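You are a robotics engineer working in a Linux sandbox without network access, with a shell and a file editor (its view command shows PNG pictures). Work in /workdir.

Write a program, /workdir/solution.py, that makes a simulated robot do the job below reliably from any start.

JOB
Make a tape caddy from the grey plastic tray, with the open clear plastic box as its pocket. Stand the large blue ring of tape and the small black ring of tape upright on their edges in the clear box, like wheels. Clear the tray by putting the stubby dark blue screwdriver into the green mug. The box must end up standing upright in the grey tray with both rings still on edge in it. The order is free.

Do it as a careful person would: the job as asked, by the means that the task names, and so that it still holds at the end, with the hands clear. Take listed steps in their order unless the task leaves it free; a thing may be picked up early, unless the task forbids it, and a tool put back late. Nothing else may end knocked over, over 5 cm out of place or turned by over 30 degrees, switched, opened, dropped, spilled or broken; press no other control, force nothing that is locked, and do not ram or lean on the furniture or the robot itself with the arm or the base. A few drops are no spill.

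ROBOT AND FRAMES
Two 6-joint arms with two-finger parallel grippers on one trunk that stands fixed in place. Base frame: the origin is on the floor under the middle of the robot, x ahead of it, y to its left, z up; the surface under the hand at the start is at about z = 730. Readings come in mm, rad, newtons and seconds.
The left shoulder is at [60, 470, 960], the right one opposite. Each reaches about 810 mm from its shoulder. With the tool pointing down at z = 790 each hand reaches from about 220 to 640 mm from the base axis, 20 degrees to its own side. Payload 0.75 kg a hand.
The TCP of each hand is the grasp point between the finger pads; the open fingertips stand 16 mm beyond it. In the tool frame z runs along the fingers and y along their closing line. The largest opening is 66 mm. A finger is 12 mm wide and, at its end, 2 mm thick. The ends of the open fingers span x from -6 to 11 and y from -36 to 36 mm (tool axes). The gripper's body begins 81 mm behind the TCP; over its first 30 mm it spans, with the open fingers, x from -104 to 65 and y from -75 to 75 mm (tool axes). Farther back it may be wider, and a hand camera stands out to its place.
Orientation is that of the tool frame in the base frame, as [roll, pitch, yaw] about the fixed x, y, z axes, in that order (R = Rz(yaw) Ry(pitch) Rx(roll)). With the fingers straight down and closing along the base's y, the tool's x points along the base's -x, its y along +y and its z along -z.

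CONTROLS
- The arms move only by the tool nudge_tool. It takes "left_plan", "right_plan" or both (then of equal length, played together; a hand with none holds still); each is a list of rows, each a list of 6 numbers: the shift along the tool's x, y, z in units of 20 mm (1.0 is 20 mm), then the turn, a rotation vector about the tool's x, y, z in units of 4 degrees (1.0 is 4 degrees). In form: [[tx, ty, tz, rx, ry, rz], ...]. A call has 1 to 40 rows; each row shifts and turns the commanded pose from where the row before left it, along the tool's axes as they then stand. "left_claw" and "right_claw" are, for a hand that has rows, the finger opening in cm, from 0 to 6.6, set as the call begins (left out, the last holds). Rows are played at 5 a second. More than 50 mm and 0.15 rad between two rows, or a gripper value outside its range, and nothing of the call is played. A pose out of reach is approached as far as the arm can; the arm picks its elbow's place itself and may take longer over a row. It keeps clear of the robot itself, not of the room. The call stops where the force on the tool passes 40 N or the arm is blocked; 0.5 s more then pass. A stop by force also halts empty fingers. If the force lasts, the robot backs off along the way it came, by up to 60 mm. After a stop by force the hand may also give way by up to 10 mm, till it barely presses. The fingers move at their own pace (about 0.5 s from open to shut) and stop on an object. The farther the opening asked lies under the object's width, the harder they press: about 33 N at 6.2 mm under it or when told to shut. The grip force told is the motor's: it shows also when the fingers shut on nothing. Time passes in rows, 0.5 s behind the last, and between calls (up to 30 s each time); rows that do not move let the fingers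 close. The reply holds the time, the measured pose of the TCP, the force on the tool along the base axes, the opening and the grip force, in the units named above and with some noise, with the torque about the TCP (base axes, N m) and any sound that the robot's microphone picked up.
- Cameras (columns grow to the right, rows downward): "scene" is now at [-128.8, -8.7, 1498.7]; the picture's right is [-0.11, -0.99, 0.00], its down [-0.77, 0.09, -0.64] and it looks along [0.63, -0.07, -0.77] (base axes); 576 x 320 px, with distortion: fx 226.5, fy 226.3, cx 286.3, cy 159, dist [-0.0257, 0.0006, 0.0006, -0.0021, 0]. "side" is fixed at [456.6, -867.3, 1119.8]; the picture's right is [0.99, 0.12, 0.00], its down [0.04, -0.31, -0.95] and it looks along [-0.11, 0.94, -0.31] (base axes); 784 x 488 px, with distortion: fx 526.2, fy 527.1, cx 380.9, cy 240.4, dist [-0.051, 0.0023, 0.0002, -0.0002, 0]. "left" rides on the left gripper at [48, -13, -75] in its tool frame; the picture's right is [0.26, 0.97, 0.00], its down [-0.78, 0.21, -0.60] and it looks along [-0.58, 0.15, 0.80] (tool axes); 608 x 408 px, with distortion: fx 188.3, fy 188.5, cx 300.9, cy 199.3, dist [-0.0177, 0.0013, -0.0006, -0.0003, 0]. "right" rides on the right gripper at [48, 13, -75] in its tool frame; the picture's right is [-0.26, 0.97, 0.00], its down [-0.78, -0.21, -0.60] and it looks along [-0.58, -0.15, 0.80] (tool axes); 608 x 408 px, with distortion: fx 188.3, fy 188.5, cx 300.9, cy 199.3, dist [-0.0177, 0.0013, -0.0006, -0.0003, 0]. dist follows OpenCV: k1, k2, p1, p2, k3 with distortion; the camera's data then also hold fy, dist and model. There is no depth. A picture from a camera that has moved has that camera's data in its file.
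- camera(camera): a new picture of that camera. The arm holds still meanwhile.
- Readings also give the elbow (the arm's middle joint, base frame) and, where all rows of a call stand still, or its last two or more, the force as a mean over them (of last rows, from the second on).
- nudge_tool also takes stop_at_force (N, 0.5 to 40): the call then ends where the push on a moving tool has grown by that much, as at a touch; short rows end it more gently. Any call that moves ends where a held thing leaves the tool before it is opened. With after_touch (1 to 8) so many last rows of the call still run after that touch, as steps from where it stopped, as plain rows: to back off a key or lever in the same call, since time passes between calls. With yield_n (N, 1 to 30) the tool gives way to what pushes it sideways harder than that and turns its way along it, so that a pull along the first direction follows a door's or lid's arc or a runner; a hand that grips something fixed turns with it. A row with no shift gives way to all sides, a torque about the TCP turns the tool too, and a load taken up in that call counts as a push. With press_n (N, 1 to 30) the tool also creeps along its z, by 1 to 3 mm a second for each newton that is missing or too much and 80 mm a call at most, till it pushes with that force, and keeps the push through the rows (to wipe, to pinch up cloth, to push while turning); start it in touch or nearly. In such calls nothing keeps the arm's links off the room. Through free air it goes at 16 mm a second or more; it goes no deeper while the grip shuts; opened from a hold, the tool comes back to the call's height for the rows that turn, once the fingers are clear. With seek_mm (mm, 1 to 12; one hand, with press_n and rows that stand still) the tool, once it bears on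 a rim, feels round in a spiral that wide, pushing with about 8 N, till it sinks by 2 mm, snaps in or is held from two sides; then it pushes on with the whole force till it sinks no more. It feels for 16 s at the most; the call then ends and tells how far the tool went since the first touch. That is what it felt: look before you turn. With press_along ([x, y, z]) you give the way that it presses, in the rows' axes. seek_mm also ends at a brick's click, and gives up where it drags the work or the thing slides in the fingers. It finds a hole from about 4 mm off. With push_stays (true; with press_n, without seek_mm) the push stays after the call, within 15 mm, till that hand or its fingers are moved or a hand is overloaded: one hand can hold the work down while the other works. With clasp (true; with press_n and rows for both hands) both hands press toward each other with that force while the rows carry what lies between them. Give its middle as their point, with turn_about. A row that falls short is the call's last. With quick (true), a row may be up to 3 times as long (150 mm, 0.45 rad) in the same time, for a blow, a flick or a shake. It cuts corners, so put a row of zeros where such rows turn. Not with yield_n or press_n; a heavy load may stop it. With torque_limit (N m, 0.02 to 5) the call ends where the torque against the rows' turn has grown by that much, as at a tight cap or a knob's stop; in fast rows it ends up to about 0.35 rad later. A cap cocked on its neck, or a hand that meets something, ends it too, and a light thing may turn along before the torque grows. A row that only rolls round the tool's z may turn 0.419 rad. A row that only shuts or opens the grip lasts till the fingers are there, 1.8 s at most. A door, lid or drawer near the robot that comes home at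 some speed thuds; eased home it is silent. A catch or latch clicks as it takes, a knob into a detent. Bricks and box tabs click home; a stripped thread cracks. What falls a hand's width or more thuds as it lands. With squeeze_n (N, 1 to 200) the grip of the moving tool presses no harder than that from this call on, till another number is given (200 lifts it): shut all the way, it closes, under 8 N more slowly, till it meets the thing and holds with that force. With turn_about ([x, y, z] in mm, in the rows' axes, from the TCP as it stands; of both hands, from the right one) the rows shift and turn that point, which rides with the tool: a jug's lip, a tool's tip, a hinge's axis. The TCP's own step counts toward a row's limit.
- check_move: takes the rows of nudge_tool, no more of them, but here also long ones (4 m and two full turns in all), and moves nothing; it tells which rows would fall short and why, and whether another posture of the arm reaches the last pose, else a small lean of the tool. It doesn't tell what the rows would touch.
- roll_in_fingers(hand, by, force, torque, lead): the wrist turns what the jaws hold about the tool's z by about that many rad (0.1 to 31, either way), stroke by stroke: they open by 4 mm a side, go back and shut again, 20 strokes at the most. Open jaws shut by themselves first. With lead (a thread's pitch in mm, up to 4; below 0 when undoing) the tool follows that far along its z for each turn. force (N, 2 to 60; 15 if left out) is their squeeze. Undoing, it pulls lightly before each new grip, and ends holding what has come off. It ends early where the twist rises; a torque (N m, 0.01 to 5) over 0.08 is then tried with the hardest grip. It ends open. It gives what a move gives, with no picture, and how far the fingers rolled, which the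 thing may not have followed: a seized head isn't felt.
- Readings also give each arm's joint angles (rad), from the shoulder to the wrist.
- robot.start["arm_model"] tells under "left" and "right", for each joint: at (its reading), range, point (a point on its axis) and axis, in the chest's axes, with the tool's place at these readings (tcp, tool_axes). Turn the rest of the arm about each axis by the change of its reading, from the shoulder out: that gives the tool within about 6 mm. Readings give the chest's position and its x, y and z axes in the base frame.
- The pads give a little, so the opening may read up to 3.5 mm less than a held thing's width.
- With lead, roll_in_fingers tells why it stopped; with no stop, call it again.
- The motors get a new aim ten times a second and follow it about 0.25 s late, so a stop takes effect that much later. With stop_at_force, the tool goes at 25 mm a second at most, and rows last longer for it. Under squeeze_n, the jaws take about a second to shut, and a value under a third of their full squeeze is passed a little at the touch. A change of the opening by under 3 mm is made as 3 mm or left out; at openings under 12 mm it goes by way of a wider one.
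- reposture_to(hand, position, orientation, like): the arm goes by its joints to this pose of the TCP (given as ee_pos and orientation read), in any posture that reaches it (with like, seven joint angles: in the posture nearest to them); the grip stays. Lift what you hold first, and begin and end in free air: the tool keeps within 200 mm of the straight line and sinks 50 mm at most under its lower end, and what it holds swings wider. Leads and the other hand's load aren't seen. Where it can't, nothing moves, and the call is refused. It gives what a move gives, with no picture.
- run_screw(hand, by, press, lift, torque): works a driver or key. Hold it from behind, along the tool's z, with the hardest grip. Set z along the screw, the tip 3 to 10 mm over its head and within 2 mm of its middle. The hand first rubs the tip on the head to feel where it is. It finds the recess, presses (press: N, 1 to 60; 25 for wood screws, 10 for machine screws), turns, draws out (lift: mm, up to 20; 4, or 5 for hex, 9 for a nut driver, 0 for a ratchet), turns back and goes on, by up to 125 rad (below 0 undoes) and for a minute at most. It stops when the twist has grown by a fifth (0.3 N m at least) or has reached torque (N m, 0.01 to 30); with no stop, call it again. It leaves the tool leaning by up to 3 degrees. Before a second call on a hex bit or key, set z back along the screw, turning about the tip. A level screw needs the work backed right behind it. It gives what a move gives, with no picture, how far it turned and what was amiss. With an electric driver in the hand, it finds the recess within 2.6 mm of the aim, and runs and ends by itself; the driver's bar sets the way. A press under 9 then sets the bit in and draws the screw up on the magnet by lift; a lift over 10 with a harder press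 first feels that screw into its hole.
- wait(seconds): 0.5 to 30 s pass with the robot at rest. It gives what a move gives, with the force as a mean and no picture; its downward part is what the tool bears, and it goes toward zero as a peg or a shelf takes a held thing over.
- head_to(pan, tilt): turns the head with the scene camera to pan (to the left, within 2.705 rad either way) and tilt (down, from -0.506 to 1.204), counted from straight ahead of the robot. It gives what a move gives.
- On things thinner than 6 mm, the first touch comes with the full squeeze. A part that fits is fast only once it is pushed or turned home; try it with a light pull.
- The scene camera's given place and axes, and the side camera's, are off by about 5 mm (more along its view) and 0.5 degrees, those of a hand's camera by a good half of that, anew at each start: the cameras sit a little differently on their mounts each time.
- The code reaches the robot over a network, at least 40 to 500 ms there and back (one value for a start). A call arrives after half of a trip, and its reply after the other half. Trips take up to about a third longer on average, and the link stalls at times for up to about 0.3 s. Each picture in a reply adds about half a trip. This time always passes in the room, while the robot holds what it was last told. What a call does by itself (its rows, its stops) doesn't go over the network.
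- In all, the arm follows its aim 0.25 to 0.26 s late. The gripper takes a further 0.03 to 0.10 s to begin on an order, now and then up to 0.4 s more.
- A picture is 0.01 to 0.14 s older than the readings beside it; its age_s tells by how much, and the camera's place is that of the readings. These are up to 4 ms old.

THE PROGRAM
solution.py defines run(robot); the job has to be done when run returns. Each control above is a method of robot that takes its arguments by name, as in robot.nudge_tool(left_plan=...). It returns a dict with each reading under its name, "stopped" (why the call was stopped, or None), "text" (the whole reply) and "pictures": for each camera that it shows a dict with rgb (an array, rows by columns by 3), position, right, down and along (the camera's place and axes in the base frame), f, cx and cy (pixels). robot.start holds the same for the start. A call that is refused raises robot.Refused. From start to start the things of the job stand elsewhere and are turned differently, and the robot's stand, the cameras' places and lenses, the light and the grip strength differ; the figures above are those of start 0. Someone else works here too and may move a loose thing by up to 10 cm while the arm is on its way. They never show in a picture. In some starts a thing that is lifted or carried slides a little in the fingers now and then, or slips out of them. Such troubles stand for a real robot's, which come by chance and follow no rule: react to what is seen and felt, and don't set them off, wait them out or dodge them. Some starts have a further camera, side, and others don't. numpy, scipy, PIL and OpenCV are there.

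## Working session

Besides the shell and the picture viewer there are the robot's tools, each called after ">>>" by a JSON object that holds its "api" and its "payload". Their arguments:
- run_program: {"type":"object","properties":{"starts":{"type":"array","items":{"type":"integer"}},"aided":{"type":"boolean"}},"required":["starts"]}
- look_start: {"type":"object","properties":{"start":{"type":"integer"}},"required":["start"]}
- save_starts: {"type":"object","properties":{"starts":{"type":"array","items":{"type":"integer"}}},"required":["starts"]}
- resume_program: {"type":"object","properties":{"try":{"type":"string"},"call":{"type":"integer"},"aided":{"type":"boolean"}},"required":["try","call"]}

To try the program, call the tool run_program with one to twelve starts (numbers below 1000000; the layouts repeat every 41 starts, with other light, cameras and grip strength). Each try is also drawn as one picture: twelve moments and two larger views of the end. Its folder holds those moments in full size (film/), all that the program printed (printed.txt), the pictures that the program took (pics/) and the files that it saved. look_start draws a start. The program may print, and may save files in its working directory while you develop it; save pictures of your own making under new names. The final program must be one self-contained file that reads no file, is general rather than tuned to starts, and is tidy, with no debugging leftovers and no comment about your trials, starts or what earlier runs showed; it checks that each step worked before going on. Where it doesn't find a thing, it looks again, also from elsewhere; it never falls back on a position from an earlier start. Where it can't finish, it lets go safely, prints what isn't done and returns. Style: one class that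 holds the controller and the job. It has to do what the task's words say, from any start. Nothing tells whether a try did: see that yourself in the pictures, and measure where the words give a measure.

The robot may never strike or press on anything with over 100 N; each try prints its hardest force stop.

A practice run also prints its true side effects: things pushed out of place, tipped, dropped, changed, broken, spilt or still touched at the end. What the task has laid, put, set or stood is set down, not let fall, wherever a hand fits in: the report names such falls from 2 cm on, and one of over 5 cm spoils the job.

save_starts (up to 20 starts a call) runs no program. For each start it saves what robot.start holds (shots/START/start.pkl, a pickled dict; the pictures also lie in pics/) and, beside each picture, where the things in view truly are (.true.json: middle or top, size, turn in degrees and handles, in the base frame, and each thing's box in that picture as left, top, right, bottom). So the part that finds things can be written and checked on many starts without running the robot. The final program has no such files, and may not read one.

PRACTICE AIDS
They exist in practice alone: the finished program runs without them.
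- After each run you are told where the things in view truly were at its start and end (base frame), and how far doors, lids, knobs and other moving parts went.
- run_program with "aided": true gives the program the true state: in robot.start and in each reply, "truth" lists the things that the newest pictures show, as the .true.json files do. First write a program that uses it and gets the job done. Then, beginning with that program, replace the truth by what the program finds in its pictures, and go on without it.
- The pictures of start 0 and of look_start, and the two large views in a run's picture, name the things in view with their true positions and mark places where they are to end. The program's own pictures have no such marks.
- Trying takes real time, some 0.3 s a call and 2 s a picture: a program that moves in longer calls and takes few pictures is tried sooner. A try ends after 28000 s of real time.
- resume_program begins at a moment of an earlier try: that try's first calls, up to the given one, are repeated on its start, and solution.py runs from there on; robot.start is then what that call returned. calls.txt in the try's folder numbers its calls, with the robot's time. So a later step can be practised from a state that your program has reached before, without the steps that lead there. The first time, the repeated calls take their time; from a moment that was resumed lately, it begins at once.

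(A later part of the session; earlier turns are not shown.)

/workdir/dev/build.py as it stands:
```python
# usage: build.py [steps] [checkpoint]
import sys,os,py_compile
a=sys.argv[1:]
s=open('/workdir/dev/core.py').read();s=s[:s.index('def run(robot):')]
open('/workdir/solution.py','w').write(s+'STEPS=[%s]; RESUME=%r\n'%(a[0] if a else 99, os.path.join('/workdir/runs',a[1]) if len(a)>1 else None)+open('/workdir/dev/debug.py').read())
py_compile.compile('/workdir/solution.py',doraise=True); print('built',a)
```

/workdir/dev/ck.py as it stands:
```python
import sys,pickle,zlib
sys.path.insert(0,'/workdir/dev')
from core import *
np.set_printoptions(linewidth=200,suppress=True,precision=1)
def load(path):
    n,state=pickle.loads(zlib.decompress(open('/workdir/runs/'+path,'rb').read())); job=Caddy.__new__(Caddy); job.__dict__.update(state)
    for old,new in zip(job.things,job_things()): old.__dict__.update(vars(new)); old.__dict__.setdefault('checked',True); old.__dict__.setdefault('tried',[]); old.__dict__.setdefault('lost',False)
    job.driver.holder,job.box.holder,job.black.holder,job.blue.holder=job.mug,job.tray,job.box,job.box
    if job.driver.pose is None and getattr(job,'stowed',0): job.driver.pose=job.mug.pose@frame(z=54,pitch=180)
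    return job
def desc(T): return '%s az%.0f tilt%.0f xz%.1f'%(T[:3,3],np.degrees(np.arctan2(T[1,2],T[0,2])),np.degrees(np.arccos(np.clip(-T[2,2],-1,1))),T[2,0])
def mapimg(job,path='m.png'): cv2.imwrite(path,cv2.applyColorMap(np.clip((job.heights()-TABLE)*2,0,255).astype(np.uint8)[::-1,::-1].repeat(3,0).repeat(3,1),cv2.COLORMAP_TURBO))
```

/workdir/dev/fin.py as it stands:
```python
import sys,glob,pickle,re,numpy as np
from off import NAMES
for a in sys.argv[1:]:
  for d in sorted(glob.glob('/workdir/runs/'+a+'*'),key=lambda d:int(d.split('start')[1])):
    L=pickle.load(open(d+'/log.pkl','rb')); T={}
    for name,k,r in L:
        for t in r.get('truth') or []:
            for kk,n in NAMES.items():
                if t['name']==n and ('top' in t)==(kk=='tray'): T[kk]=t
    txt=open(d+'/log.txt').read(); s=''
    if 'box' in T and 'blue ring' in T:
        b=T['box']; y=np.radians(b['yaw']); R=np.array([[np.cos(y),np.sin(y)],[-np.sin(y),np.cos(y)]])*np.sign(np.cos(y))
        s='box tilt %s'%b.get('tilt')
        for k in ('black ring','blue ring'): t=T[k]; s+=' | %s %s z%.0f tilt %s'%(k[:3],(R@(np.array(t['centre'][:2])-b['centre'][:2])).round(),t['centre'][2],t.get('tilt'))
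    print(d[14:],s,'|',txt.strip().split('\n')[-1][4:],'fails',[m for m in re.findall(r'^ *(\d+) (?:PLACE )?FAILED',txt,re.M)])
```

```bash
cd /workdir/dev; cp core.py bak/core_031.py; python3 build.py 99 021_start62/ck192.pkl; tail -30 /workdir/solution.py; cat debug.py | head -120; ls /workdir/runs | tail -20
```

```text
built ['99', '021_start62/ck192.pkl']
        r=super().collar_in_mug(v); s.txt+=' COLLAR'*int(r); return r
    def choose(s,th):
        p=super().choose(th); th=p.thing; s.say('PLAN',th.name,p.hand.name,p.make_goal.__name__[:5],'hold',[h is p.hold for h in th.holds].index(True),'cost %.2f'%p.cost,s.desc(p.tool),'cpu %.0f'%(time.process_time()-s.t0)); return p
    def place(s,*a):
        try: return super().place(*a)
        except Failed as f: s.say('PLACE FAILED',f); raise
    def step(s,th):
        if th.checked and th.holder.checked and s.in_place(th): return False
        n=len(s.robot.log)-1
        open('ck%03d.pkl'%n,'wb').write(zlib.compress(pickle.dumps((n,{k:v for k,v in s.__dict__.items() if k not in ('robot','out','view','fits','items')})),1))
        if STEPS[0]<=0: return False
        STEPS[0]-=1; s.say('STEP',th.name)
        try: return super().step(th)
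        except Failed as f: s.say('FAILED',f); raise
    def survey(s):
        super().survey(); cv2.imwrite('map.png',cv2.applyColorMap(np.clip((s.heights()-TABLE)*2,0,255).astype(np.uint8)[::-1,::-1].repeat(3,0).repeat(3,1),cv2.COLORMAP_TURBO))
def run(robot):
    tap=Tap(robot)
    if RESUME:
        n,state=pickle.loads(zlib.decompress(open(RESUME,'rb').read())); job=Debug.__new__(Debug); job.__dict__.update(state)
        tap.log+=[('old',{},{})]*n; job.robot=tap; job.out=open('log.txt','w'); job.t0=time.process_time(); job.fits=[]; job.items=[]
        for old,new in zip(job.things,job_things()): old.__dict__.update(vars(new)); old.__dict__.setdefault('checked',True); old.__dict__.setdefault('tried',[]); old.__dict__.setdefault('lost',False)
        job.driver.holder,job.box.holder,job.black.holder,job.blue.holder=job.mug,job.tray,job.box,job.box
        if job.driver.pose is None and getattr(job,'stowed',0): job.driver.pose=job.mug.pose@frame(z=54,pitch=180)
    else: job=Debug(tap)
    try: job.work() if RESUME else job.run()
    except Exception: job.say(traceback.format_exc()); print(traceback.format_exc()[-400:])
    for h in job.hands: e=job.errors[h.slots]; job.say(h.name,np.degrees(e[:6]),e[6:9],e[12:],'bias',(h.bias/DEGREE).round(2).tolist())
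    job.say('cpu %.0f'%(time.process_time()-job.t0),'clock',job.reading.get('clock'))
    pickle.dump(tap.log,open('log.pkl','wb'))


import pickle, time, traceback, os, zlib
np.set_printoptions(linewidth=200, suppress=True, precision=1)
NAMES={'tray':'ball tray','blue ring':'masking tape','black ring':'insulating tape','mug':'mug','screwdriver':'stubby screwdriver','box':'spares box'}
class Tap:
    def __init__(s, robot): s.robot=robot; s.start=robot.start; s.Refused=robot.Refused; s.log=[('start',{},robot.start)]; s.truth={}; s.keep(robot.start)
    def keep(s,r):
        for t in r.get('truth') or []:
            for k,n in NAMES.items():
                if t['name']==n and ('top' in t)==(k=='tray'): s.truth[k]=t
    def __getattr__(s, name):
        def call(**k):
            r=getattr(s.robot,name)(**k); s.keep(r); s.last=r
            s.log.append((name,k,{**r,'pictures':{c:{**p,'rgb':cv2.imencode('.png',p['rgb'])[1]} for c,p in r['pictures'].items()}})); return r
        return call
class Debug(Caddy):
    def __init__(s, robot):
        s.out=open('log.txt','w'); s.items=[]; s.txt=''; s.t0=time.process_time(); super().__init__(robot)
    def say(s,*a): print('%3d'%(len(s.robot.log)-1),*a,file=s.out,flush=True)
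    def desc(s,T): return '%s az%.0f tilt%.0f xz%.1f'%(T[:3,3],np.degrees(np.arctan2(T[1,2],T[0,2])),np.degrees(np.arccos(np.clip(-T[2,2],-1,1))),T[2,0])
    def note(s,v,th,m,tr):
        old=th.mark; super().note(v,th,m,tr); s.txt+=' %s%s %.2f/%.1f'%(th.name[:3],('*' if th.mark is not old else '')+('' if tr else '~'),m.quality,m.seen); s.items.append((th.edges,inv(v.pose)@m.pose,(255,0,255)))
    def search(s,v,th,c,span):
        m=super().search(v,th,c,span); s.txt+=' [%s?%d %.2f/%.1f]'%(th.name[:3],span[0],m.quality,m.seen); return m
    def fit_resting(s,v,th,p):
        m=super().fit_resting(v,th,p)
        if p is th.pose and m.seen>.3 and m.quality<=th.sure-.11: s.txt+=' (%s %.2f/%.1f)'%(th.name[:3],m.quality,m.seen); s.items.append((th.edges,inv(v.pose)@m.pose,(255,128,0)))
        return m
    def fit(s,*a):
        m=super().fit(*a); s.fits.append(m); return m
    def take(s,hand=None):
        s.fits=[]; s.view=super().take(hand); return s.view
    def check_grip(s,v):
        old=v.hand.grip
        try: super().check_grip(v)
        finally:
            m=max(s.fits,key=lambda m:m.score); d=untwist(inv(old@frame(*PAD))@v.hand.grip@frame(*PAD))
            s.txt+=' HELD %.2f/%.1f n%d rot%s sh%s w%.1f'%(m.quality,m.seen,len(s.fits),-d[:3]/DEGREE,-d[3:],v.width)
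            if m.quality: s.items.append((v.hand.held.edges,inv(v.pose)@m.pose,(0,255,0)))
    def look(s,hand=None,*w):
        s.txt=''; s.items=[]; s.view=None
        try: return super().look(hand,*w)
        finally:
            v=s.view; s.say('look',hand.name[0] if hand else 's',[t.name[:3] for t in w],s.txt)
            for th in list(w)[:1]+([hand.held] if hand and hand.held else []):
                t=s.robot.truth.get(th.name)
                if th.pose is not None and t: s.say('     est',th.pose[:3,3],'z-axis',np.degrees(np.arctan2(th.pose[1,2],th.pose[0,2])).round(1),np.degrees(np.arccos(np.clip(th.pose[2,2],-1,1))).round(1),'x-yaw',np.degrees(np.arctan2(th.pose[1,0],th.pose[0,0])).round(1),'| true',t.get('centre',t.get('top')),t.get('yaw'),t.get('tilt'),t.get('foot_top_z'))
            if v is not None:
                p=list(s.robot.last['pictures'].values())[0]; im=cv2.undistort(p['rgb'],v.lens,np.array(p['dist']))
                for e,pose,col in s.items:
                    l=s.trace(v,e,(v.pose@pose)[None])
                    for u in l.place[l.shown]: cv2.circle(im,tuple(np.round(u*16).astype(int)),12,col,-1,cv2.LINE_AA,4)
                n=len(s.robot.log)-1; cv2.putText(im,str(n),(5,400),0,.7,(255,255,0),2); cv2.imwrite('o%03d.jpg'%n,im[...,::-1])
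    def glide(s,hand,*g,**k):
        n=len(s.robot.log); r=super().glide(hand,*g,**k); T=s.tool(hand); d=untwist(inv(g[-1])@T)
        s.say('  glide',hand.name[0],s.desc(g[-1]),'err',T[:3,3]-g[-1][:3,3],d[:3]/DEGREE,'n%d'%(len(s.robot.log)-n),'F',np.array(s.reading[hand.name+'_force']),'w',s.width(hand)); return r
    def travel(s,hand,g,**k):
        n=len(s.robot.log); super().travel(hand,g,**k); T=s.tool(hand)
        s.say('  travel',hand.name[0],s.desc(g),'err',T[:3,3]-g[:3,3],'q',np.degrees(s.joints(hand)).round().astype(int),'rows',sum(len(c[1].get(hand.name+'_plan',[])) for c in s.robot.log[n:]),'w',s.width(hand))
    def set_fingers(s,hand,o,*a,**k):
        super().set_fingers(hand,o,*a,**k); s.say('  fingers',o,s.width(hand),s.tool(hand)[:3,3])
    def collar_in_mug(s,v):
        r=super().collar_in_mug(v); s.txt+=' COLLAR'*int(r); return r
    def choose(s,th):
        p=super().choose(th); th=p.thing; s.say('PLAN',th.name,p.hand.name,p.make_goal.__name__[:5],'hold',[h is p.hold for h in th.holds].index(True),'cost %.2f'%p.cost,s.desc(p.tool),'cpu %.0f'%(time.process_time()-s.t0)); return p
    def place(s,*a):
        try: return super().place(*a)
        except Failed as f: s.say('PLACE FAILED',f); raise
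    def step(s,th):
        if th.checked and th.holder.checked and s.in_place(th): return False
        n=len(s.robot.log)-1
        open('ck%03d.pkl'%n,'wb').write(zlib.compress(pickle.dumps((n,{k:v for k,v in s.__dict__.items() if k not in ('robot','out','view','fits','items')})),1))
        if STEPS[0]<=0: return False
        STEPS[0]-=1; s.say('STEP',th.name)
        try: return super().step(th)
        except Failed as f: s.say('FAILED',f); raise
    def survey(s):
        super().survey(); cv2.imwrite('map.png',cv2.applyColorMap(np.clip((s.heights()-TABLE)*2,0,255).astype(np.uint8)[::-1,::-1].repeat(3,0).repeat(3,1),cv2.COLORMAP_TURBO))
def run(robot):
    tap=Tap(robot)
    if RESUME:
        n,state=pickle.loads(zlib.decompress(open(RESUME,'rb').read())); job=Debug.__new__(Debug); job.__dict__.update(state)
        tap.log+=[('old',{},{})]*n; job.robot=tap; job.out=open('log.txt','w'); job.t0=time.process_time(); job.fits=[]; job.items=[]
        for old,new in zip(job.things,job_things()): old.__dict__.update(vars(new)); old.__dict__.setdefault('checked',True); old.__dict__.setdefault('tried',[]); old.__dict__.setdefault('lost',False)
        job.driver.holder,job.box.holder,job.black.holder,job.blue.holder=job.mug,job.tray,job.box,job.box
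        if job.driver.pose is None and getattr(job,'stowed',0): job.driver.pose=job.mug.pose@frame(z=54,pitch=180)
    else: job=Debug(tap)
    try: job.work() if RESUME else job.run()
    except Exception: job.say(traceback.format_exc()); print(traceback.format_exc()[-400:])
    for h in job.hands: e=job.errors[h.slots]; job.say(h.name,np.degrees(e[:6]),e[6:9],e[12:],'bias',(h.bias/DEGREE).round(2).tolist())
    job.say('cpu %.0f'%(time.process_time()-job.t0),'clock',job.reading.get('clock'))
    pickle.dump(tap.log,open('log.pkl','wb'))
023_start62
024_start62
025_start62
026_start22
027_start22
028_start22
028_start62
028_start82
028_start84
028_start85
028_start86
028_start89
028_start90
028_start92
028_start93
028_start94
028_start96
029_start62
030_start62
031_start62
```

>>> {"api": "resume_program", "payload": {"try": "021_start62", "call": 192, "aided": true}}

```text
start 62: the program ran to its end; ended at 760 s after 159 calls; force stops 0; side effects: none; picture: runs/032_start62/film.png
truly, at the start (base frame, mm): masking tape middle [360.0, 42.0, 742.0], turned 95.0 degrees; spares box top [362.0, -222.0, 734.0], turned 163.0 degrees; insulating tape middle [480.0, -340.0, 739.0], turned -93.0 degrees; stubby screwdriver middle [660.0, -150.0, 750.0], turned 180.0 degrees; mug middle [596.0, 285.0, 777.0], turned -35.0 degrees; spares box middle [362.0, -222.0, 760.0], turned 163.0 degrees; ball tray top [660.0, -150.0, 734.0], turned -90.0 degrees; lid middle [400.0, -450.0, 748.0], turned 180.0 degrees; sponge middle [595.0, 130.0, 746.0]
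truly, at the end (base frame, mm): masking tape middle [662.0, -155.0, 792.0], turned 0.0 degrees; spares box top [656.0, -143.0, 738.0], turned -2.0 degrees; insulating tape middle [657.0, -128.0, 769.0], turned 5.0 degrees; stubby screwdriver middle [586.0, 301.0, 784.0], turned 63.0 degrees; mug middle [596.0, 285.0, 777.0], turned -35.0 degrees; spares box middle [656.0, -143.0, 764.0], turned -2.0 degrees; ball tray top [660.0, -151.0, 734.0], turned -90.0 degrees; lid middle [400.0, -450.0, 748.0], turned 180.0 degrees
truly, parts that move: top pedestal drawer slides from 0 (shut) to 455 (open) mm: 0 at the start, 0 to 0 on the way, 0 at the end
```

```bash
cd /workdir/dev; grep -E "STEP|PLAN|FAILED|Trace|Error" ../runs/032_start62/log.txt | cut -c1-170; cat ../runs/032_start62/printed.txt | head
```

```text
192 STEP screwdriver
195 STEP black ring
195 PLAN box right table hold 0 cost 3.13 [ 652.5 -188.7  783.9] az12 tilt35 xz0.6 cpu 3
218 STEP black ring
223 PLAN black ring right table hold 1 cost 10.70 [ 422.6 -192.8  756.5] az0 tilt0 xz-0.0 cpu 14
246 STEP black ring
246 STEP blue ring
246 STEP box
246 PLAN box right final hold 0 cost 1.17 [ 381.4 -170.4  779.9] az-76 tilt35 xz0.6 cpu 22
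268 STEP black ring
268 PLAN black ring right table hold 2 cost 2.68 [ 512.4 -298.4  748. ] az-24 tilt34 xz0.6 cpu 30
290 STEP black ring
290 PLAN black ring right final hold 0 cost 3.57 [ 515.2 -304.3  790.9] az-136 tilt0 xz-0.0 cpu 36
317 STEP blue ring
317 PLAN blue ring right final hold 1 cost 3.37 [327.6   6.3 752.9] az132 tilt32 xz-0.5 cpu 39
344 STEP blue ring
346 STEP black ring
```

View /workdir/runs/032_start62/film.png

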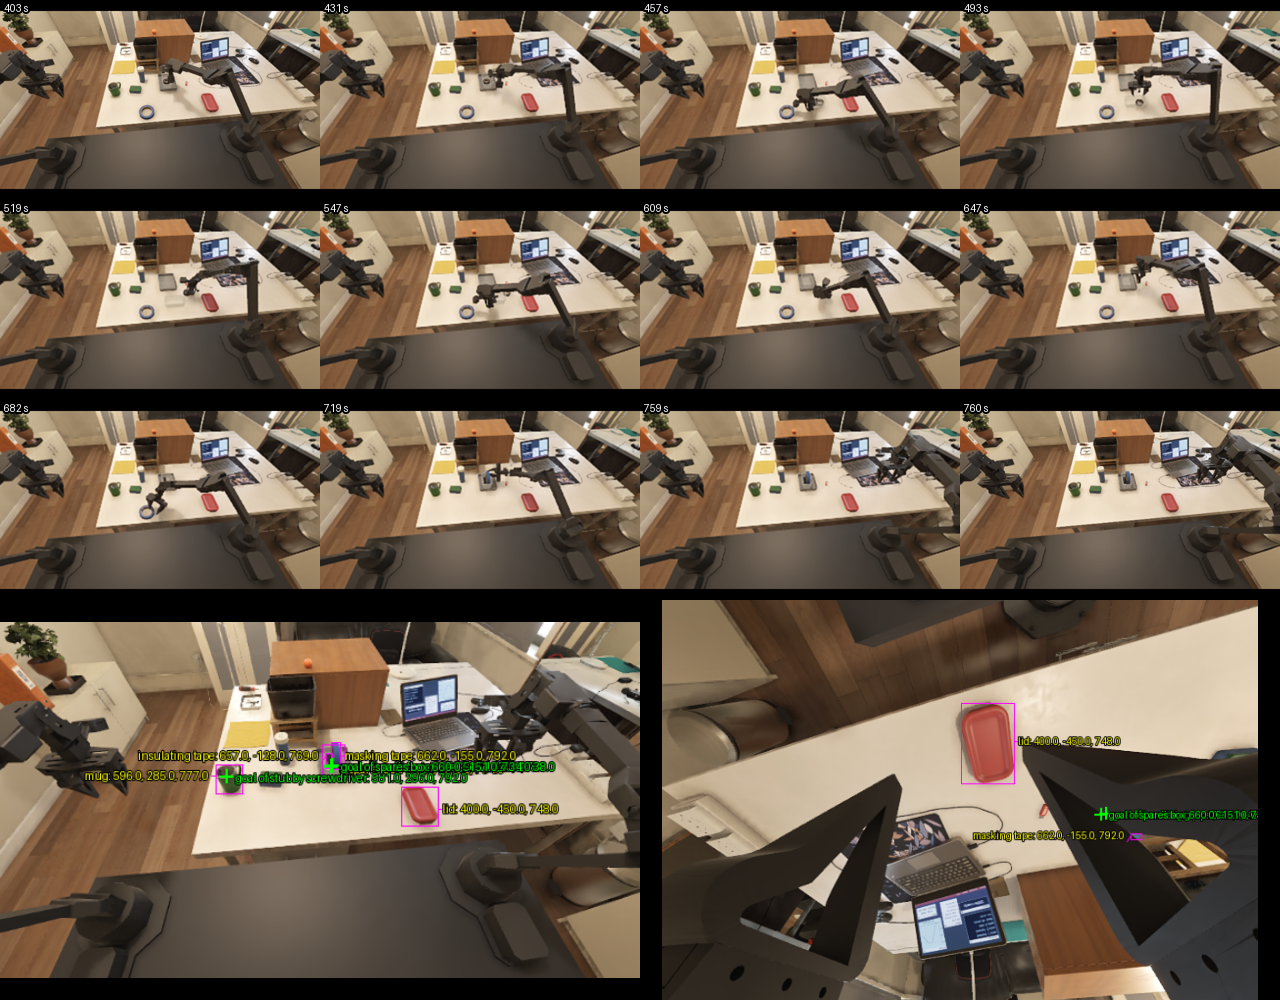

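```bash
cd /workdir/dev; python3 build.py 99; python3 -c "import ast;ast.parse(open('/workdir/solution.py').read())"; grep -n "^RESUME\|^STEPS" /workdir/solution.py; du -sh /workdir/runs; df -h /workdir | tail -1
```

```text
built ['99']
1234:STEPS=[99]; RESUME=None
4.1G	/workdir/runs
/dev/vda        252G  6.0G   76G   8% /
```

>>> {"api": "run_program", "payload": {"starts": [83,87,88,91,95,97,98,99,100,101,102,105], "aided": true}}

```text
start 83: the program ran to its end; ended at 463 s after 171 calls; force stops 0; side effects: none; picture: runs/033_start83/film.png
truly, at the start (base frame, mm): masking tape middle [466.0, -44.0, 742.0], turned -12.0 degrees; spares box top [472.0, -245.0, 734.0], turned 89.0 degrees; insulating tape middle [545.0, -378.0, 739.0], turned 6.0 degrees; stubby screwdriver middle [660.0, -200.0, 750.0], turned 180.0 degrees; mug middle [493.0, 242.0, 777.0], turned -153.0 degrees; spares box middle [472.0, -245.0, 760.0], turned 89.0 degrees; ball tray top [660.0, -200.0, 734.0], turned -90.0 degrees; sponge middle [595.0, 80.0, 746.0]; ball tube cap middle [710.0, 20.0, 868.0], turned 180.0 degrees; ball tube middle [710.0, 20.0, 797.0], turned 180.0 degrees
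truly, at the end (base frame, mm): masking tape middle [656.0, -206.0, 792.0], turned 175.0 degrees; spares box top [657.0, -192.0, 738.0], turned 169.0 degrees; insulating tape middle [644.0, -178.0, 769.0], turned 171.0 degrees; stubby screwdriver middle [512.0, 256.0, 783.0], turned 92.0 degrees; mug middle [493.0, 242.0, 777.0], turned -153.0 degrees; spares box middle [657.0, -192.0, 764.0], turned 169.0 degrees; ball tray top [659.0, -201.0, 734.0], turned -90.0 degrees; lid middle [400.0, -500.0, 748.0], turned 180.0 degrees
truly, parts that move: top pedestal drawer slides from 0 (shut) to 455 (open) mm: 0 at the start, 0 to 0 on the way, 0 at the end

start 87: the program ran to its end; ended at 456 s after 169 calls; force stops 0; side effects: none; picture: runs/033_start87/film.png
truly, at the start (base frame, mm): masking tape middle [364.0, 10.0, 742.0], turned -22.0 degrees; spares box top [411.0, -330.0, 734.0], turned 114.0 degrees; insulating tape middle [586.0, -450.0, 739.0], turned -86.0 degrees; stubby screwdriver middle [660.0, -200.0, 750.0], turned 180.0 degrees; mug middle [574.0, 236.0, 777.0], turned -94.0 degrees; spares box middle [411.0, -330.0, 760.0], turned 114.0 degrees; ball tray top [660.0, -200.0, 734.0], turned -90.0 degrees; lid middle [400.0, -500.0, 748.0], turned 180.0 degrees; usb stick middle [636.0, -375.0, 734.0], turned -110.0 degrees; sponge middle [595.0, 80.0, 746.0]
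truly, at the end (base frame, mm): masking tape middle [659.0, -207.0, 792.0], turned 180.0 degrees; spares box top [658.0, -195.0, 738.0], turned 0.0 degrees; insulating tape middle [676.0, -181.0, 769.0], turned -180.0 degrees; stubby screwdriver middle [585.0, 256.0, 784.0], turned 16.0 degrees; mug middle [574.0, 236.0, 777.0], turned -94.0 degrees; spares box middle [658.0, -195.0, 764.0], turned 0.0 degrees; ball tray top [660.0, -200.0, 734.0], turned -90.0 degrees; lid middle [400.0, -500.0, 748.0], turned 180.0 degrees
truly, parts that move: top pedestal drawer slides from 0 (shut) to 455 (open) mm: 0 at the start, 0 to 0 on the way, 0 at the end; space bar slides from 0 (shut) to 1 (open) mm: -0 at the start, -0 to -0 on the way, -0 at the end

start 88: the program ran to its end; ended at 559 s after 205 calls; force stops 0; side effects: none; picture: runs/033_start88/film.png
truly, at the start (base frame, mm): masking tape middle [444.0, 79.0, 742.0], turned 89.0 degrees; spares box top [365.0, -247.0, 734.0], turned 101.0 degrees; insulating tape middle [536.0, -449.0, 739.0], turned 75.0 degrees; stubby screwdriver middle [660.0, -200.0, 750.0], turned -180.0 degrees; mug middle [574.0, 229.0, 777.0], turned 171.0 degrees; spares box middle [365.0, -247.0, 760.0], turned 101.0 degrees; ball tray top [660.0, -200.0, 734.0], turned -90.0 degrees; lid middle [400.0, -500.0, 748.0], turned -180.0 degrees; usb stick middle [636.0, -375.0, 734.0], turned -110.0 degrees; ball tray middle [660.0, -200.0, 746.0], turned -90.0 degrees; sponge middle [595.0, 80.0, 746.0]
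truly, at the end (base frame, mm): masking tape middle [666.0, -211.0, 792.0], turned 0.0 degrees; spares box top [657.0, -196.0, 738.0], turned 0.0 degrees; insulating tape middle [666.0, -181.0, 769.0], turned -178.0 degrees; stubby screwdriver middle [602.0, 230.0, 784.0], turned 18.0 degrees; mug middle [574.0, 229.0, 777.0], turned 171.0 degrees; spares box middle [657.0, -196.0, 764.0], turned 0.0 degrees; ball tray top [660.0, -201.0, 734.0], turned -90.0 degrees; lid middle [400.0, -500.0, 748.0], turned -180.0 degrees
truly, parts that move: top pedestal drawer slides from 0 (shut) to 455 (open) mm: 0 at the start, 0 to 0 on the way, 0 at the end; space bar slides from 0 (shut) to 1 (open) mm: -0 at the start, -0 to -0 on the way, -0 at the end; middle pedestal drawer slides from 0 (shut) to 455 (open) mm: 0 at the start, 0 to 0 on the way, 0 at the end
the screwdriver is not where it was

start 91: the program ran to its end; ended at 489 s after 180 calls; force stops 0; side effects: none; picture: runs/033_start91/film.png
truly, at the start (base frame, mm): masking tape middle [354.0, -35.0, 742.0], turned 68.0 degrees; spares box top [384.0, -266.0, 734.0], turned 102.0 degrees; insulating tape middle [503.0, -284.0, 739.0], turned 160.0 degrees; stubby screwdriver middle [660.0, -150.0, 750.0], turned 180.0 degrees; mug middle [596.0, 310.0, 777.0], turned 69.0 degrees; spares box middle [384.0, -266.0, 760.0], turned 102.0 degrees; ball tray top [660.0, -150.0, 734.0], turned -90.0 degrees; sponge middle [595.0, 130.0, 746.0]; lid middle [400.0, -450.0, 748.0], turned 180.0 degrees; ball tube cap middle [710.0, 70.0, 868.0], turned 180.0 degrees; ball tube middle [710.0, 70.0, 797.0], turned 180.0 degrees
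truly, at the end (base frame, mm): masking tape middle [648.0, -160.0, 792.0], turned 172.0 degrees; spares box top [653.0, -145.0, 738.0], turned -5.0 degrees; insulating tape middle [656.0, -133.0, 769.0], turned 179.0 degrees; stubby screwdriver middle [596.0, 300.0, 784.0], turned 52.0 degrees; mug middle [596.0, 310.0, 777.0], turned 69.0 degrees; spares box middle [653.0, -145.0, 764.0], turned -5.0 degrees; ball tray top [661.0, -152.0, 734.0], turned -90.0 degrees; lid middle [400.0, -450.0, 748.0], turned 180.0 degrees
truly, parts that move: top pedestal drawer slides from 0 (shut) to 455 (open) mm: 0 at the start, 0 to 0 on the way, 0 at the end

start 95: the program ran to its end; ended at 487 s after 180 calls; force stops 0; side effects: none; picture: runs/033_start95/film.png
truly, at the start (base frame, mm): masking tape middle [465.0, -38.0, 742.0], turned -87.0 degrees; spares box top [345.0, -190.0, 734.0], turned -180.0 degrees; insulating tape middle [539.0, -281.0, 739.0], turned -107.0 degrees; stubby screwdriver middle [660.0, -150.0, 750.0], turned 180.0 degrees; mug middle [518.0, 309.0, 777.0], turned 170.0 degrees; spares box middle [345.0, -190.0, 760.0], turned -180.0 degrees; ball tray top [660.0, -150.0, 734.0], turned -90.0 degrees; lid middle [400.0, -450.0, 748.0], turned 180.0 degrees; sponge middle [595.0, 130.0, 746.0]; usb stick middle [636.0, -325.0, 734.0], turned -110.0 degrees
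truly, at the end (base frame, mm): masking tape middle [651.0, -159.0, 792.0], turned 178.0 degrees; spares box top [648.0, -144.0, 738.0], turned -3.0 degrees; insulating tape middle [625.0, -133.0, 769.0], turned -1.0 degrees; stubby screwdriver middle [542.0, 309.0, 783.0], turned 71.0 degrees; mug middle [518.0, 309.0, 777.0], turned 169.0 degrees; spares box middle [648.0, -144.0, 764.0], turned -3.0 degrees; ball tray top [660.0, -151.0, 734.0], turned -90.0 degrees; lid middle [400.0, -450.0, 748.0], turned 180.0 degrees
truly, parts that move: top pedestal drawer slides from 0 (shut) to 455 (open) mm: 0 at the start, 0 to 0 on the way, 0 at the end

start 97: the program ran to its end; ended at 539 s after 188 calls; force stops 0; side effects: none; picture: runs/033_start97/film.png
truly, at the start (base frame, mm): masking tape middle [389.0, -124.0, 742.0], turned 33.0 degrees; spares box top [381.0, -318.0, 734.0], turned 168.0 degrees; insulating tape middle [541.0, -381.0, 739.0], turned -61.0 degrees; stubby screwdriver middle [660.0, -200.0, 750.0], turned -180.0 degrees; mug middle [615.0, 258.0, 777.0], turned 16.0 degrees; spares box middle [381.0, -318.0, 760.0], turned 168.0 degrees; ball tray top [660.0, -200.0, 734.0], turned -90.0 degrees; lid middle [400.0, -500.0, 748.0], turned -180.0 degrees; sponge middle [595.0, 80.0, 746.0]; ball tube cap middle [710.0, 20.0, 868.0], turned -180.0 degrees
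truly, at the end (base frame, mm): masking tape middle [656.0, -208.0, 792.0], turned -179.0 degrees; spares box top [655.0, -195.0, 738.0], turned 0.0 degrees; insulating tape middle [655.0, -181.0, 769.0], turned 2.0 degrees; stubby screwdriver middle [604.0, 258.0, 784.0], turned 34.0 degrees; mug middle [615.0, 258.0, 777.0], turned 16.0 degrees; spares box middle [655.0, -195.0, 764.0], turned 0.0 degrees; ball tray top [661.0, -203.0, 734.0], turned -90.0 degrees; lid middle [400.0, -500.0, 748.0], turned -180.0 degrees
truly, parts that move: top pedestal drawer slides from 0 (shut) to 455 (open) mm: 0 at the start, 0 to 0 on the way, 0 at the end
the black ring is not where it was

start 98: the program ran to its end; ended at 430 s after 180 calls; force stops 0; side effects: none; picture: runs/033_start98/film.png
truly, at the start (base frame, mm): masking tape middle [320.0, 23.0, 742.0], turned 147.0 degrees; spares box top [352.0, -219.0, 734.0], turned -171.0 degrees; insulating tape middle [392.0, -373.0, 739.0], turned 40.0 degrees; stubby screwdriver middle [610.0, -200.0, 750.0], turned -180.0 degrees; mug middle [432.0, 294.0, 777.0], turned 120.0 degrees; spares box middle [352.0, -219.0, 760.0], turned -171.0 degrees; ball tray top [610.0, -200.0, 734.0], turned -90.0 degrees; sponge middle [545.0, 80.0, 746.0]; ball tube cap middle [660.0, 20.0, 868.0], turned -180.0 degrees; lid middle [350.0, -500.0, 748.0], turned -180.0 degrees; ball tube middle [660.0, 20.0, 797.0], turned -180.0 degrees; usb stick middle [586.0, -375.0, 734.0], turned -110.0 degrees
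truly, at the end (base frame, mm): masking tape middle [600.0, -214.0, 792.0], turned 175.0 degrees; spares box top [600.0, -201.0, 738.0], turned -5.0 degrees; insulating tape middle [585.0, -185.0, 769.0], turned 175.0 degrees; stubby screwdriver middle [439.0, 287.0, 784.0], turned 96.0 degrees; mug middle [432.0, 294.0, 777.0], turned 120.0 degrees; spares box middle [600.0, -201.0, 764.0], turned -5.0 degrees; ball tray top [610.0, -200.0, 734.0], turned -90.0 degrees; lid middle [350.0, -500.0, 748.0], turned -180.0 degrees
truly, parts that move: top pedestal drawer slides from 0 (shut) to 455 (open) mm: 0 at the start, 0 to 0 on the way, 0 at the end
the blue ring is not where it was

start 99: the program ran to its end; ended at 400 s after 165 calls; force stops 0; side effects: none; picture: runs/033_start99/film.png
truly, at the start (base frame, mm): masking tape middle [468.0, -3.0, 742.0], turned 21.0 degrees; spares box top [402.0, -269.0, 734.0], turned -60.0 degrees; insulating tape middle [527.0, -433.0, 739.0], turned -79.0 degrees; stubby screwdriver middle [660.0, -250.0, 750.0], turned -180.0 degrees; mug middle [589.0, 216.0, 777.0], turned -90.0 degrees; spares box middle [402.0, -269.0, 760.0], turned -60.0 degrees; ball tray top [660.0, -250.0, 734.0], turned -90.0 degrees; sponge middle [595.0, 30.0, 746.0]; lid middle [400.0, -550.0, 748.0], turned -180.0 degrees; ball tube cap middle [710.0, -30.0, 868.0], turned -180.0 degrees
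truly, at the end (base frame, mm): masking tape middle [658.0, -264.0, 794.0], turned 169.0 degrees; spares box top [656.0, -248.0, 738.0], turned 176.0 degrees; insulating tape middle [654.0, -234.0, 769.0], turned -5.0 degrees; stubby screwdriver middle [594.0, 239.0, 783.0], turned 40.0 degrees; mug middle [589.0, 216.0, 777.0], turned -90.0 degrees; spares box middle [656.0, -248.0, 764.0], turned 176.0 degrees; ball tray top [659.0, -251.0, 734.0], turned -90.0 degrees; lid middle [400.0, -550.0, 748.0], turned -180.0 degrees
truly, parts that move: top pedestal drawer slides from 0 (shut) to 455 (open) mm: 0 at the start, 0 to 0 on the way, 0 at the end

start 100: the program ran to its end; ended at 404 s after 182 calls; force stops 0; side effects: none; picture: runs/033_start100/film.png
truly, at the start (base frame, mm): masking tape middle [298.0, -101.0, 742.0], turned -109.0 degrees; spares box top [367.0, -290.0, 734.0], turned -127.0 degrees; insulating tape middle [500.0, -370.0, 739.0], turned 180.0 degrees; stubby screwdriver middle [610.0, -200.0, 750.0], turned 180.0 degrees; mug middle [589.0, 254.0, 777.0], turned -120.0 degrees; spares box middle [367.0, -290.0, 760.0], turned -127.0 degrees; ball tray top [610.0, -200.0, 734.0], turned -90.0 degrees; sponge middle [545.0, 80.0, 746.0]; ball tube cap middle [660.0, 20.0, 868.0], turned 180.0 degrees; ball tube middle [660.0, 20.0, 797.0], turned 180.0 degrees
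truly, at the end (base frame, mm): masking tape middle [602.0, -212.0, 792.0], turned -5.0 degrees; spares box top [608.0, -196.0, 738.0], turned -2.0 degrees; insulating tape middle [612.0, -183.0, 769.0], turned 179.0 degrees; stubby screwdriver middle [602.0, 275.0, 783.0], turned 64.0 degrees; mug middle [589.0, 254.0, 777.0], turned -120.0 degrees; spares box middle [608.0, -196.0, 764.0], turned -2.0 degrees; ball tray top [610.0, -201.0, 734.0], turned -90.0 degrees; lid middle [350.0, -500.0, 748.0], turned 180.0 degrees
truly, parts that move: space bar slides from 0 (shut) to 1 (open) mm: -0 at the start, -0 to -0 on the way, -0 at the end

start 101: the program ran to its end; ended at 422 s after 176 calls; force stops 0; side effects: none; picture: runs/033_start101/film.png
truly, at the start (base frame, mm): masking tape middle [286.0, -78.0, 742.0], turned 87.0 degrees; spares box top [323.0, -343.0, 734.0], turned -180.0 degrees; insulating tape middle [451.0, -368.0, 739.0], turned 2.0 degrees; stubby screwdriver middle [610.0, -200.0, 750.0], turned 180.0 degrees; mug middle [543.0, 229.0, 777.0], turned 53.0 degrees; spares box middle [323.0, -343.0, 760.0], turned -180.0 degrees; ball tray top [610.0, -200.0, 734.0], turned -90.0 degrees; lid middle [350.0, -500.0, 748.0], turned 180.0 degrees; sponge middle [545.0, 80.0, 746.0]; ball tube cap middle [660.0, 20.0, 868.0], turned 180.0 degrees
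truly, at the end (base frame, mm): masking tape middle [597.0, -209.0, 792.0], turned 175.0 degrees; spares box top [608.0, -198.0, 738.0], turned -5.0 degrees; insulating tape middle [606.0, -184.0, 769.0], turned -1.0 degrees; stubby screwdriver middle [535.0, 220.0, 783.0], turned 65.0 degrees; mug middle [543.0, 229.0, 777.0], turned 53.0 degrees; spares box middle [608.0, -198.0, 764.0], turned -5.0 degrees; ball tray top [610.0, -201.0, 734.0], turned -90.0 degrees; lid middle [350.0, -500.0, 748.0], turned 180.0 degrees
truly, parts that move: space bar slides from 0 (shut) to 1 (open) mm: -0 at the start, -0 to -0 on the way, -0 at the end

start 102: the program ran to its end; ended at 405 s after 168 calls; force stops 0; side effects: none; picture: runs/033_start102/film.png
truly, at the start (base frame, mm): masking tape middle [395.0, -88.0, 742.0], turned 132.0 degrees; spares box top [289.0, -327.0, 734.0], turned 114.0 degrees; insulating tape middle [452.0, -389.0, 739.0], turned -132.0 degrees; stubby screwdriver middle [610.0, -200.0, 750.0], turned 180.0 degrees; mug middle [498.0, 232.0, 777.0], turned -86.0 degrees; spares box middle [289.0, -327.0, 760.0], turned 114.0 degrees; ball tray top [610.0, -200.0, 734.0], turned -90.0 degrees; sponge middle [545.0, 80.0, 746.0]; ball tube cap middle [660.0, 20.0, 868.0], turned 180.0 degrees; lid middle [350.0, -500.0, 748.0], turned 180.0 degrees; usb stick middle [586.0, -375.0, 734.0], turned -110.0 degrees; ball tube middle [660.0, 20.0, 797.0], turned 180.0 degrees; ball tray middle [610.0, -200.0, 746.0], turned -90.0 degrees
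truly, at the end (base frame, mm): masking tape middle [616.0, -210.0, 794.0], turned 3.0 degrees; spares box top [610.0, -197.0, 738.0], turned -178.0 degrees; insulating tape middle [619.0, -181.0, 769.0], turned -179.0 degrees; stubby screwdriver middle [499.0, 256.0, 783.0], turned 82.0 degrees; mug middle [498.0, 232.0, 777.0], turned -86.0 degrees; spares box middle [610.0, -197.0, 764.0], turned -178.0 degrees; ball tray top [611.0, -199.0, 734.0], turned -90.0 degrees; lid middle [350.0, -500.0, 748.0], turned 180.0 degrees
truly, parts that move: space bar slides from 0 (shut) to 1 (open) mm: -0 at the start, -0 to -0 on the way, -0 at the end

start 105: the program ran to its end; ended at 443 s after 174 calls; force stops 0; side effects: none; picture: runs/033_start105/film.png
truly, at the start (base frame, mm): masking tape middle [378.0, -58.0, 742.0], turned -88.0 degrees; spares box top [377.0, -229.0, 734.0], turned 33.0 degrees; insulating tape middle [410.0, -362.0, 739.0], turned 82.0 degrees; stubby screwdriver middle [610.0, -200.0, 750.0], turned -180.0 degrees; mug middle [543.0, 206.0, 777.0], turned -154.0 degrees; spares box middle [377.0, -229.0, 760.0], turned 33.0 degrees; ball tray top [610.0, -200.0, 734.0], turned -90.0 degrees; sponge middle [545.0, 80.0, 746.0]; ball tube cap middle [660.0, 20.0, 868.0], turned -180.0 degrees; ball tube middle [660.0, 20.0, 797.0], turned -180.0 degrees; lid middle [350.0, -500.0, 748.0], turned -180.0 degrees; ball tray middle [610.0, -200.0, 746.0], turned -90.0 degrees
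truly, at the end (base frame, mm): masking tape middle [607.0, -210.0, 792.0], turned -7.0 degrees; spares box top [608.0, -199.0, 738.0], turned 172.0 degrees; insulating tape middle [603.0, -183.0, 769.0], turned 173.0 degrees; stubby screwdriver middle [561.0, 204.0, 784.0], turned -79.0 degrees; mug middle [543.0, 206.0, 777.0], turned -154.0 degrees; spares box middle [608.0, -199.0, 764.0], turned 172.0 degrees; ball tray top [610.0, -200.0, 734.0], turned -90.0 degrees; lid middle [350.0, -500.0, 748.0], turned -180.0 degrees
truly, parts that move: top pedestal drawer slides from 0 (shut) to 455 (open) mm: 0 at the start, 0 to 0 on the way, 0 at the end; middle pedestal drawer slides from 0 (shut) to 455 (open) mm: 0 at the start, 0 to 0 on the way, 0 at the end
```

```bash
cd /workdir/dev; export OMP_NUM_THREADS=1; python3 fin.py 033; python3 gap.py 033; grep -l "Traceback" ../runs/033_*/log.txt; for s in 88 97 98; do grep -n -B4 -A8 "FAILED" ../runs/033_start$s/log.txt | cut -c1-210 | head -20; echo; done
```

```text
033_start83 box tilt 0 | bla [-15.  11.] z769 tilt 90 | blu [  2. -14.] z792 tilt 90 | cpu 42 clock 463.3 fails []
033_start87 box tilt 0 | bla [18. 14.] z769 tilt 90 | blu [  1. -12.] z792 tilt 90 | cpu 41 clock 455.3 fails []
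033_start88 box tilt 0 | bla [ 9. 15.] z769 tilt 90 | blu [  9. -15.] z792 tilt 90 | cpu 52 clock 559.2 fails ['55']
033_start91 box tilt 0 | bla [ 2. 12.] z769 tilt 90 | blu [ -4. -15.] z792 tilt 90 | cpu 43 clock 489.3 fails []
033_start95 box tilt 0 | bla [-24.  10.] z769 tilt 90 | blu [  4. -15.] z792 tilt 90 | cpu 43 clock 487.3 fails []
033_start97 box tilt 0 | bla [ 0. 14.] z769 tilt 90 | blu [  1. -13.] z792 tilt 90 | cpu 51 clock 539.3 fails ['108']
033_start98 box tilt 0 | bla [-16.  15.] z769 tilt 90 | blu [  1. -13.] z792 tilt 90 | cpu 47 clock 429.7 fails ['143']
033_start99 box tilt 0 | bla [-3. 14.] z769 tilt 90 | blu [  3. -16.] z794 tilt 90 | cpu 41 clock 399.5 fails []
033_start100 box tilt 0 | bla [ 4. 13.] z769 tilt 90 | blu [ -5. -16.] z792 tilt 90 | cpu 44 clock 403.6 fails []
033_start101 box tilt 0 | bla [-3. 14.] z769 tilt 90 | blu [-10. -12.] z792 tilt 90 | cpu 44 clock 422.3 fails []
033_start102 box tilt 0 | bla [10. 16.] z769 tilt 90 | blu [  6. -13.] z794 tilt 90 | cpu 47 clock 405.3 fails []
033_start105 box tilt 0 | bla [-7. 15.] z769 tilt 90 | blu [  1. -11.] z792 tilt 90 | cpu 43 clock 442.9 fails []
033_start83 [ 695.5 -217.2  825.5] az60 tilt65 xz0.7 yz0.58 rim 7.1 black 26.8 strain 0.2 moved [0. 0.] 0.0
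033_start87 [ 689.8 -219.3  832. ] az64 tilt69 xz0.6 yz0.75 rim 8.1 black 17.1 strain 0.2 moved [0. 0.] 0.0
033_start88 [ 689.1 -217.   831.2] az65 tilt70 xz0.6 yz0.75 rim 6.6 black 17.1 strain 0.4 moved [ 0. -1.] 2.0
033_start91 [ 679.6 -173.5  837.9] az60 tilt77 xz0.4 yz0.87 rim 7.6 black 21.0 strain 0.4 moved [-7.  0.] -5.0
033_start95 [ 676.6 -170.6  835.6] az59 tilt76 xz0.4 yz0.88 rim 5.9 black 27.5 strain 0.8 moved [0. 0.] 0.0
033_start97 [ 680.3 -225.4  834.8] az61 tilt75 xz0.4 yz0.86 rim 5.7 black 19.7 strain 0.8 moved [0. 0.] 0.0
033_start98 [ 622.4 -218.9  835.4] az57 tilt78 xz0.4 yz0.89 rim 3.9 black 21.8 strain 1.2 moved [0. 0.] 1.0
033_start99 [ 682.5 -274.4  834.7] az58 tilt76 xz0.4 yz0.87 rim 4.7 black 19.6 strain 1.0 moved [-1. -1.] -5.0
033_start100 [ 647.4 -219.5  824.6] az68 tilt65 xz0.7 yz0.60 rim 5.8 black 16.5 strain 0.4 moved [-7. -1.] -4.0
033_start101 [ 642.6 -231.   830.6] az69 tilt75 xz0.6 yz0.73 rim 5.6 black 26.3 strain 0.7 moved [-9.  1.] -1.0
033_start102 [ 655.3 -214.7  823.5] az71 tilt66 xz0.7 yz0.62 rim 3.3 black 12.9 strain 1.0 moved [0. 0.] 0.0
033_start105 [ 645.4 -226.6  821.8] az61 tilt66 xz0.7 yz0.59 rim 2.8 black 18.3 strain 1.1 moved [0. 0.] 0.0
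68- 53      est [437.7 -78.1 746.5] z-axis -34.0 90.0 x-yaw 52.5 | true [440.0, -80.0, 746.0] 148.0 0 [730.0, 763.0]
69- 54   glide l [401.2 -44.7 787.6] az-54 tilt27 xz0.4 err [0.  0.7 0.1] [-0.  -0.1  0. ] n1 F [-12.6  17.8   4.6] w 66.0
70- 55 look l ['scr']  (scr 0.01/1.0) [scr?45 0.00/0.0] [scr?130 0.80/0.6] [scr?310 0.80/0.6] box~ 0.86/0.5
71- 55      est [437.7 -78.1 746.5] z-axis -34.0 90.0 x-yaw 52.5 | true [469.0, -160.0, 746.0] 145.0 0 [730.0, 763.0]
72: 55 FAILED the screwdriver is not where it was
73- 56   glide l [401.4 -44.5 847.4] az-54 tilt27 xz0.4 err [ 0.1 -0.5  3.1] [-0.2  0.2 -0.3] n1 F [-0.1 -0.9 -8.9] w 66.0
74- 56 STEP screwdriver
75- 58   travel l [454.2  15.5 911.1] az-100 tilt30 xz0.5 err [-0.7  1.1 -2. ] q [ -40   56   44  -29   67 -112] rows 68 w 66.0
76- 59 look l ['scr']  blu 0.93/1.0 mug 0.71/0.5 (scr -0.00/1.0) [scr?45 0.00/0.0] [scr?130 0.79/0.8] scr* 0.79/0.8
77- 59      est [ 467.4 -157.5  746.5] z-axis -38.8 90.0 x-yaw 47.3 | true [469.0, -160.0, 746.0] 145.0 0 [730.0, 763.0]
78- 59 PLAN screwdriver right table hold 0 cost 1.30 [ 490.  -175.7  753. ] az-39 tilt0 xz-0.0 cpu 29
79- 60   travel l [ 280.  440. 1080.] az0 tilt0 xz-0.0 err [ 1.9 -1.2 -1.3] q [ -8 -14 100  -2  94  -8] rows 23 w 66.0
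80- 61   travel r [ 490.  -175.7  848. ] az-39 tilt0 xz-0.0 err [-2.6 -0.4 -1.8] q [35 51 60  0 68 75] rows 22 w 66.0

137-105      est [ 537.8 -389.7  739.5] z-axis -134.9 0.0 x-yaw -0.3 | true [541.0, -381.0, 739.0] -61.0 0 [730.0, 749.0]
138-107   glide r [ 509.2 -340.1  780.1] az-60 tilt34 xz0.6 err [-1.  -0.4  1. ] [-0.5  0.1 -0.1] n2 F [-12.   -7.3   4.2] w 66.0
139-108 look r ['bla']  (bla -0.00/1.0) [bla?45 0.00/0.0] [bla?130 1.00/0.6] [bla?310 1.00/0.6]
140-108      est [ 537.8 -389.7  739.5] z-axis -134.9 0.0 x-yaw -0.3 | true [468.0, -334.0, 739.0] -64.0 0 [730.0, 749.0]
141:108 FAILED the black ring is not where it was
142-109   glide r [ 508.2 -340.4  841.2] az-61 tilt34 xz0.6 err [-0.6 -1.1 -1.8] [-0.2  0.2 -0. ] n1 F [ 1.8  1.6 -8.8] w 66.0
143-109 STEP black ring
144-111   travel r [ 465.1 -450.8  904.1] az40 tilt30 xz0.5 err [2.  0.1 1.3] q [ -7  18 108  38  38 109] rows 64 w 66.0
145-112 look r ['bla']  (tra 0.52/0.3) blu~ 0.90/1.0 (bla -0.00/1.0) [bla?45 0.00/0.0] [bla?130 0.98/0.8] bla* 0.98/0.8
146-112      est [ 465.1 -340.3  739.5] z-axis 90.1 0.0 x-yaw 12.0 | true [468.0, -334.0, 739.0] -64.0 0 [730.0, 749.0]
147-112 PLAN black ring right table hold 2 cost 1.57 [ 465.8 -333.3  748. ] az-96 tilt34 xz0.6 cpu 40
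148-114   travel r [ 471.4 -280.5  826.7] az-96 tilt34 xz0.6 err [-0.7  0.6 -1. ] q [ 35  57  61 -23  86 -40] rows 53 w 66.0
149-115 look r ['bla']  (blu 0.54/0.4) bla* 1.00/1.0

187-141      est [319.3  26.2 742.8] z-axis -111.8 0.1 x-yaw -31.1 | true [320.0, 23.0, 742.0] 147.0 0 [730.0, 755.0]
188-142   glide r [310.1 -25.5 786.8] az144 tilt32 xz-0.5 err [1.1 0.5 0.8] [ 0.2  0.5 -0.5] n1 F [2.8 1.4 5.6] w 65.9
189-143 look r ['blu']  (blu -0.01/0.8) [blu?45 0.00/0.0] [blu?130 0.00/0.0] [blu?310 0.00/0.0]
190-143      est [319.3  26.2 742.8] z-axis -111.8 0.1 x-yaw -31.1 | true [388.0, -18.0, 742.0] 146.0 0 [730.0, 755.0]
191:143 FAILED the blue ring is not where it was
192-144   glide r [311.2 -25.  847.6] az144 tilt32 xz-0.5 err [ 1.6 -0.5  0.1] [0.  0.6 0.1] n1 F [-0.3  0.  -7.6] w 65.9
193-144 STEP blue ring
194-145   travel r [273.1  43.  926.4] az-20 tilt15 xz0.3 err [-1.  -0.7 -2.7] q [ 72  56  38 -12  87 -86] rows 11 w 65.9
195-146 look r ['blu']  (blu 0.01/1.0) [blu?45 0.21/0.6] [blu?130 0.98/0.6] [blu?310 0.97/0.6] mug~ 0.96/0.8
196-146      est [319.3  26.2 742.8] z-axis -111.8 0.1 x-yaw -31.1 | true [388.0, -18.0, 742.0] 146.0 0 [730.0, 755.0]
197-148   travel r [273.1  43.  926.4] az-20 tilt15 xz-0.3 err [-0.6 -0.2 -0.7] q [ 72  56  36 -12  89  94] rows 41 w 65.9
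198-149 look r ['blu']  tra~ 0.97/1.0 (blu 0.06/1.0) [blu?45 0.00/0.0] [blu?130 1.00/1.0] blu* 1.00/1.0 bla~ 0.99/1.0 mug~ 0.77/0.6 box~ 0.75/0.9
199-149      est [388.5 -17.5 742.5] z-axis -75.0 0.0 x-yaw -2.1 | true [388.0, -18.0, 742.0] 146.0 0 [730.0, 755.0]
```

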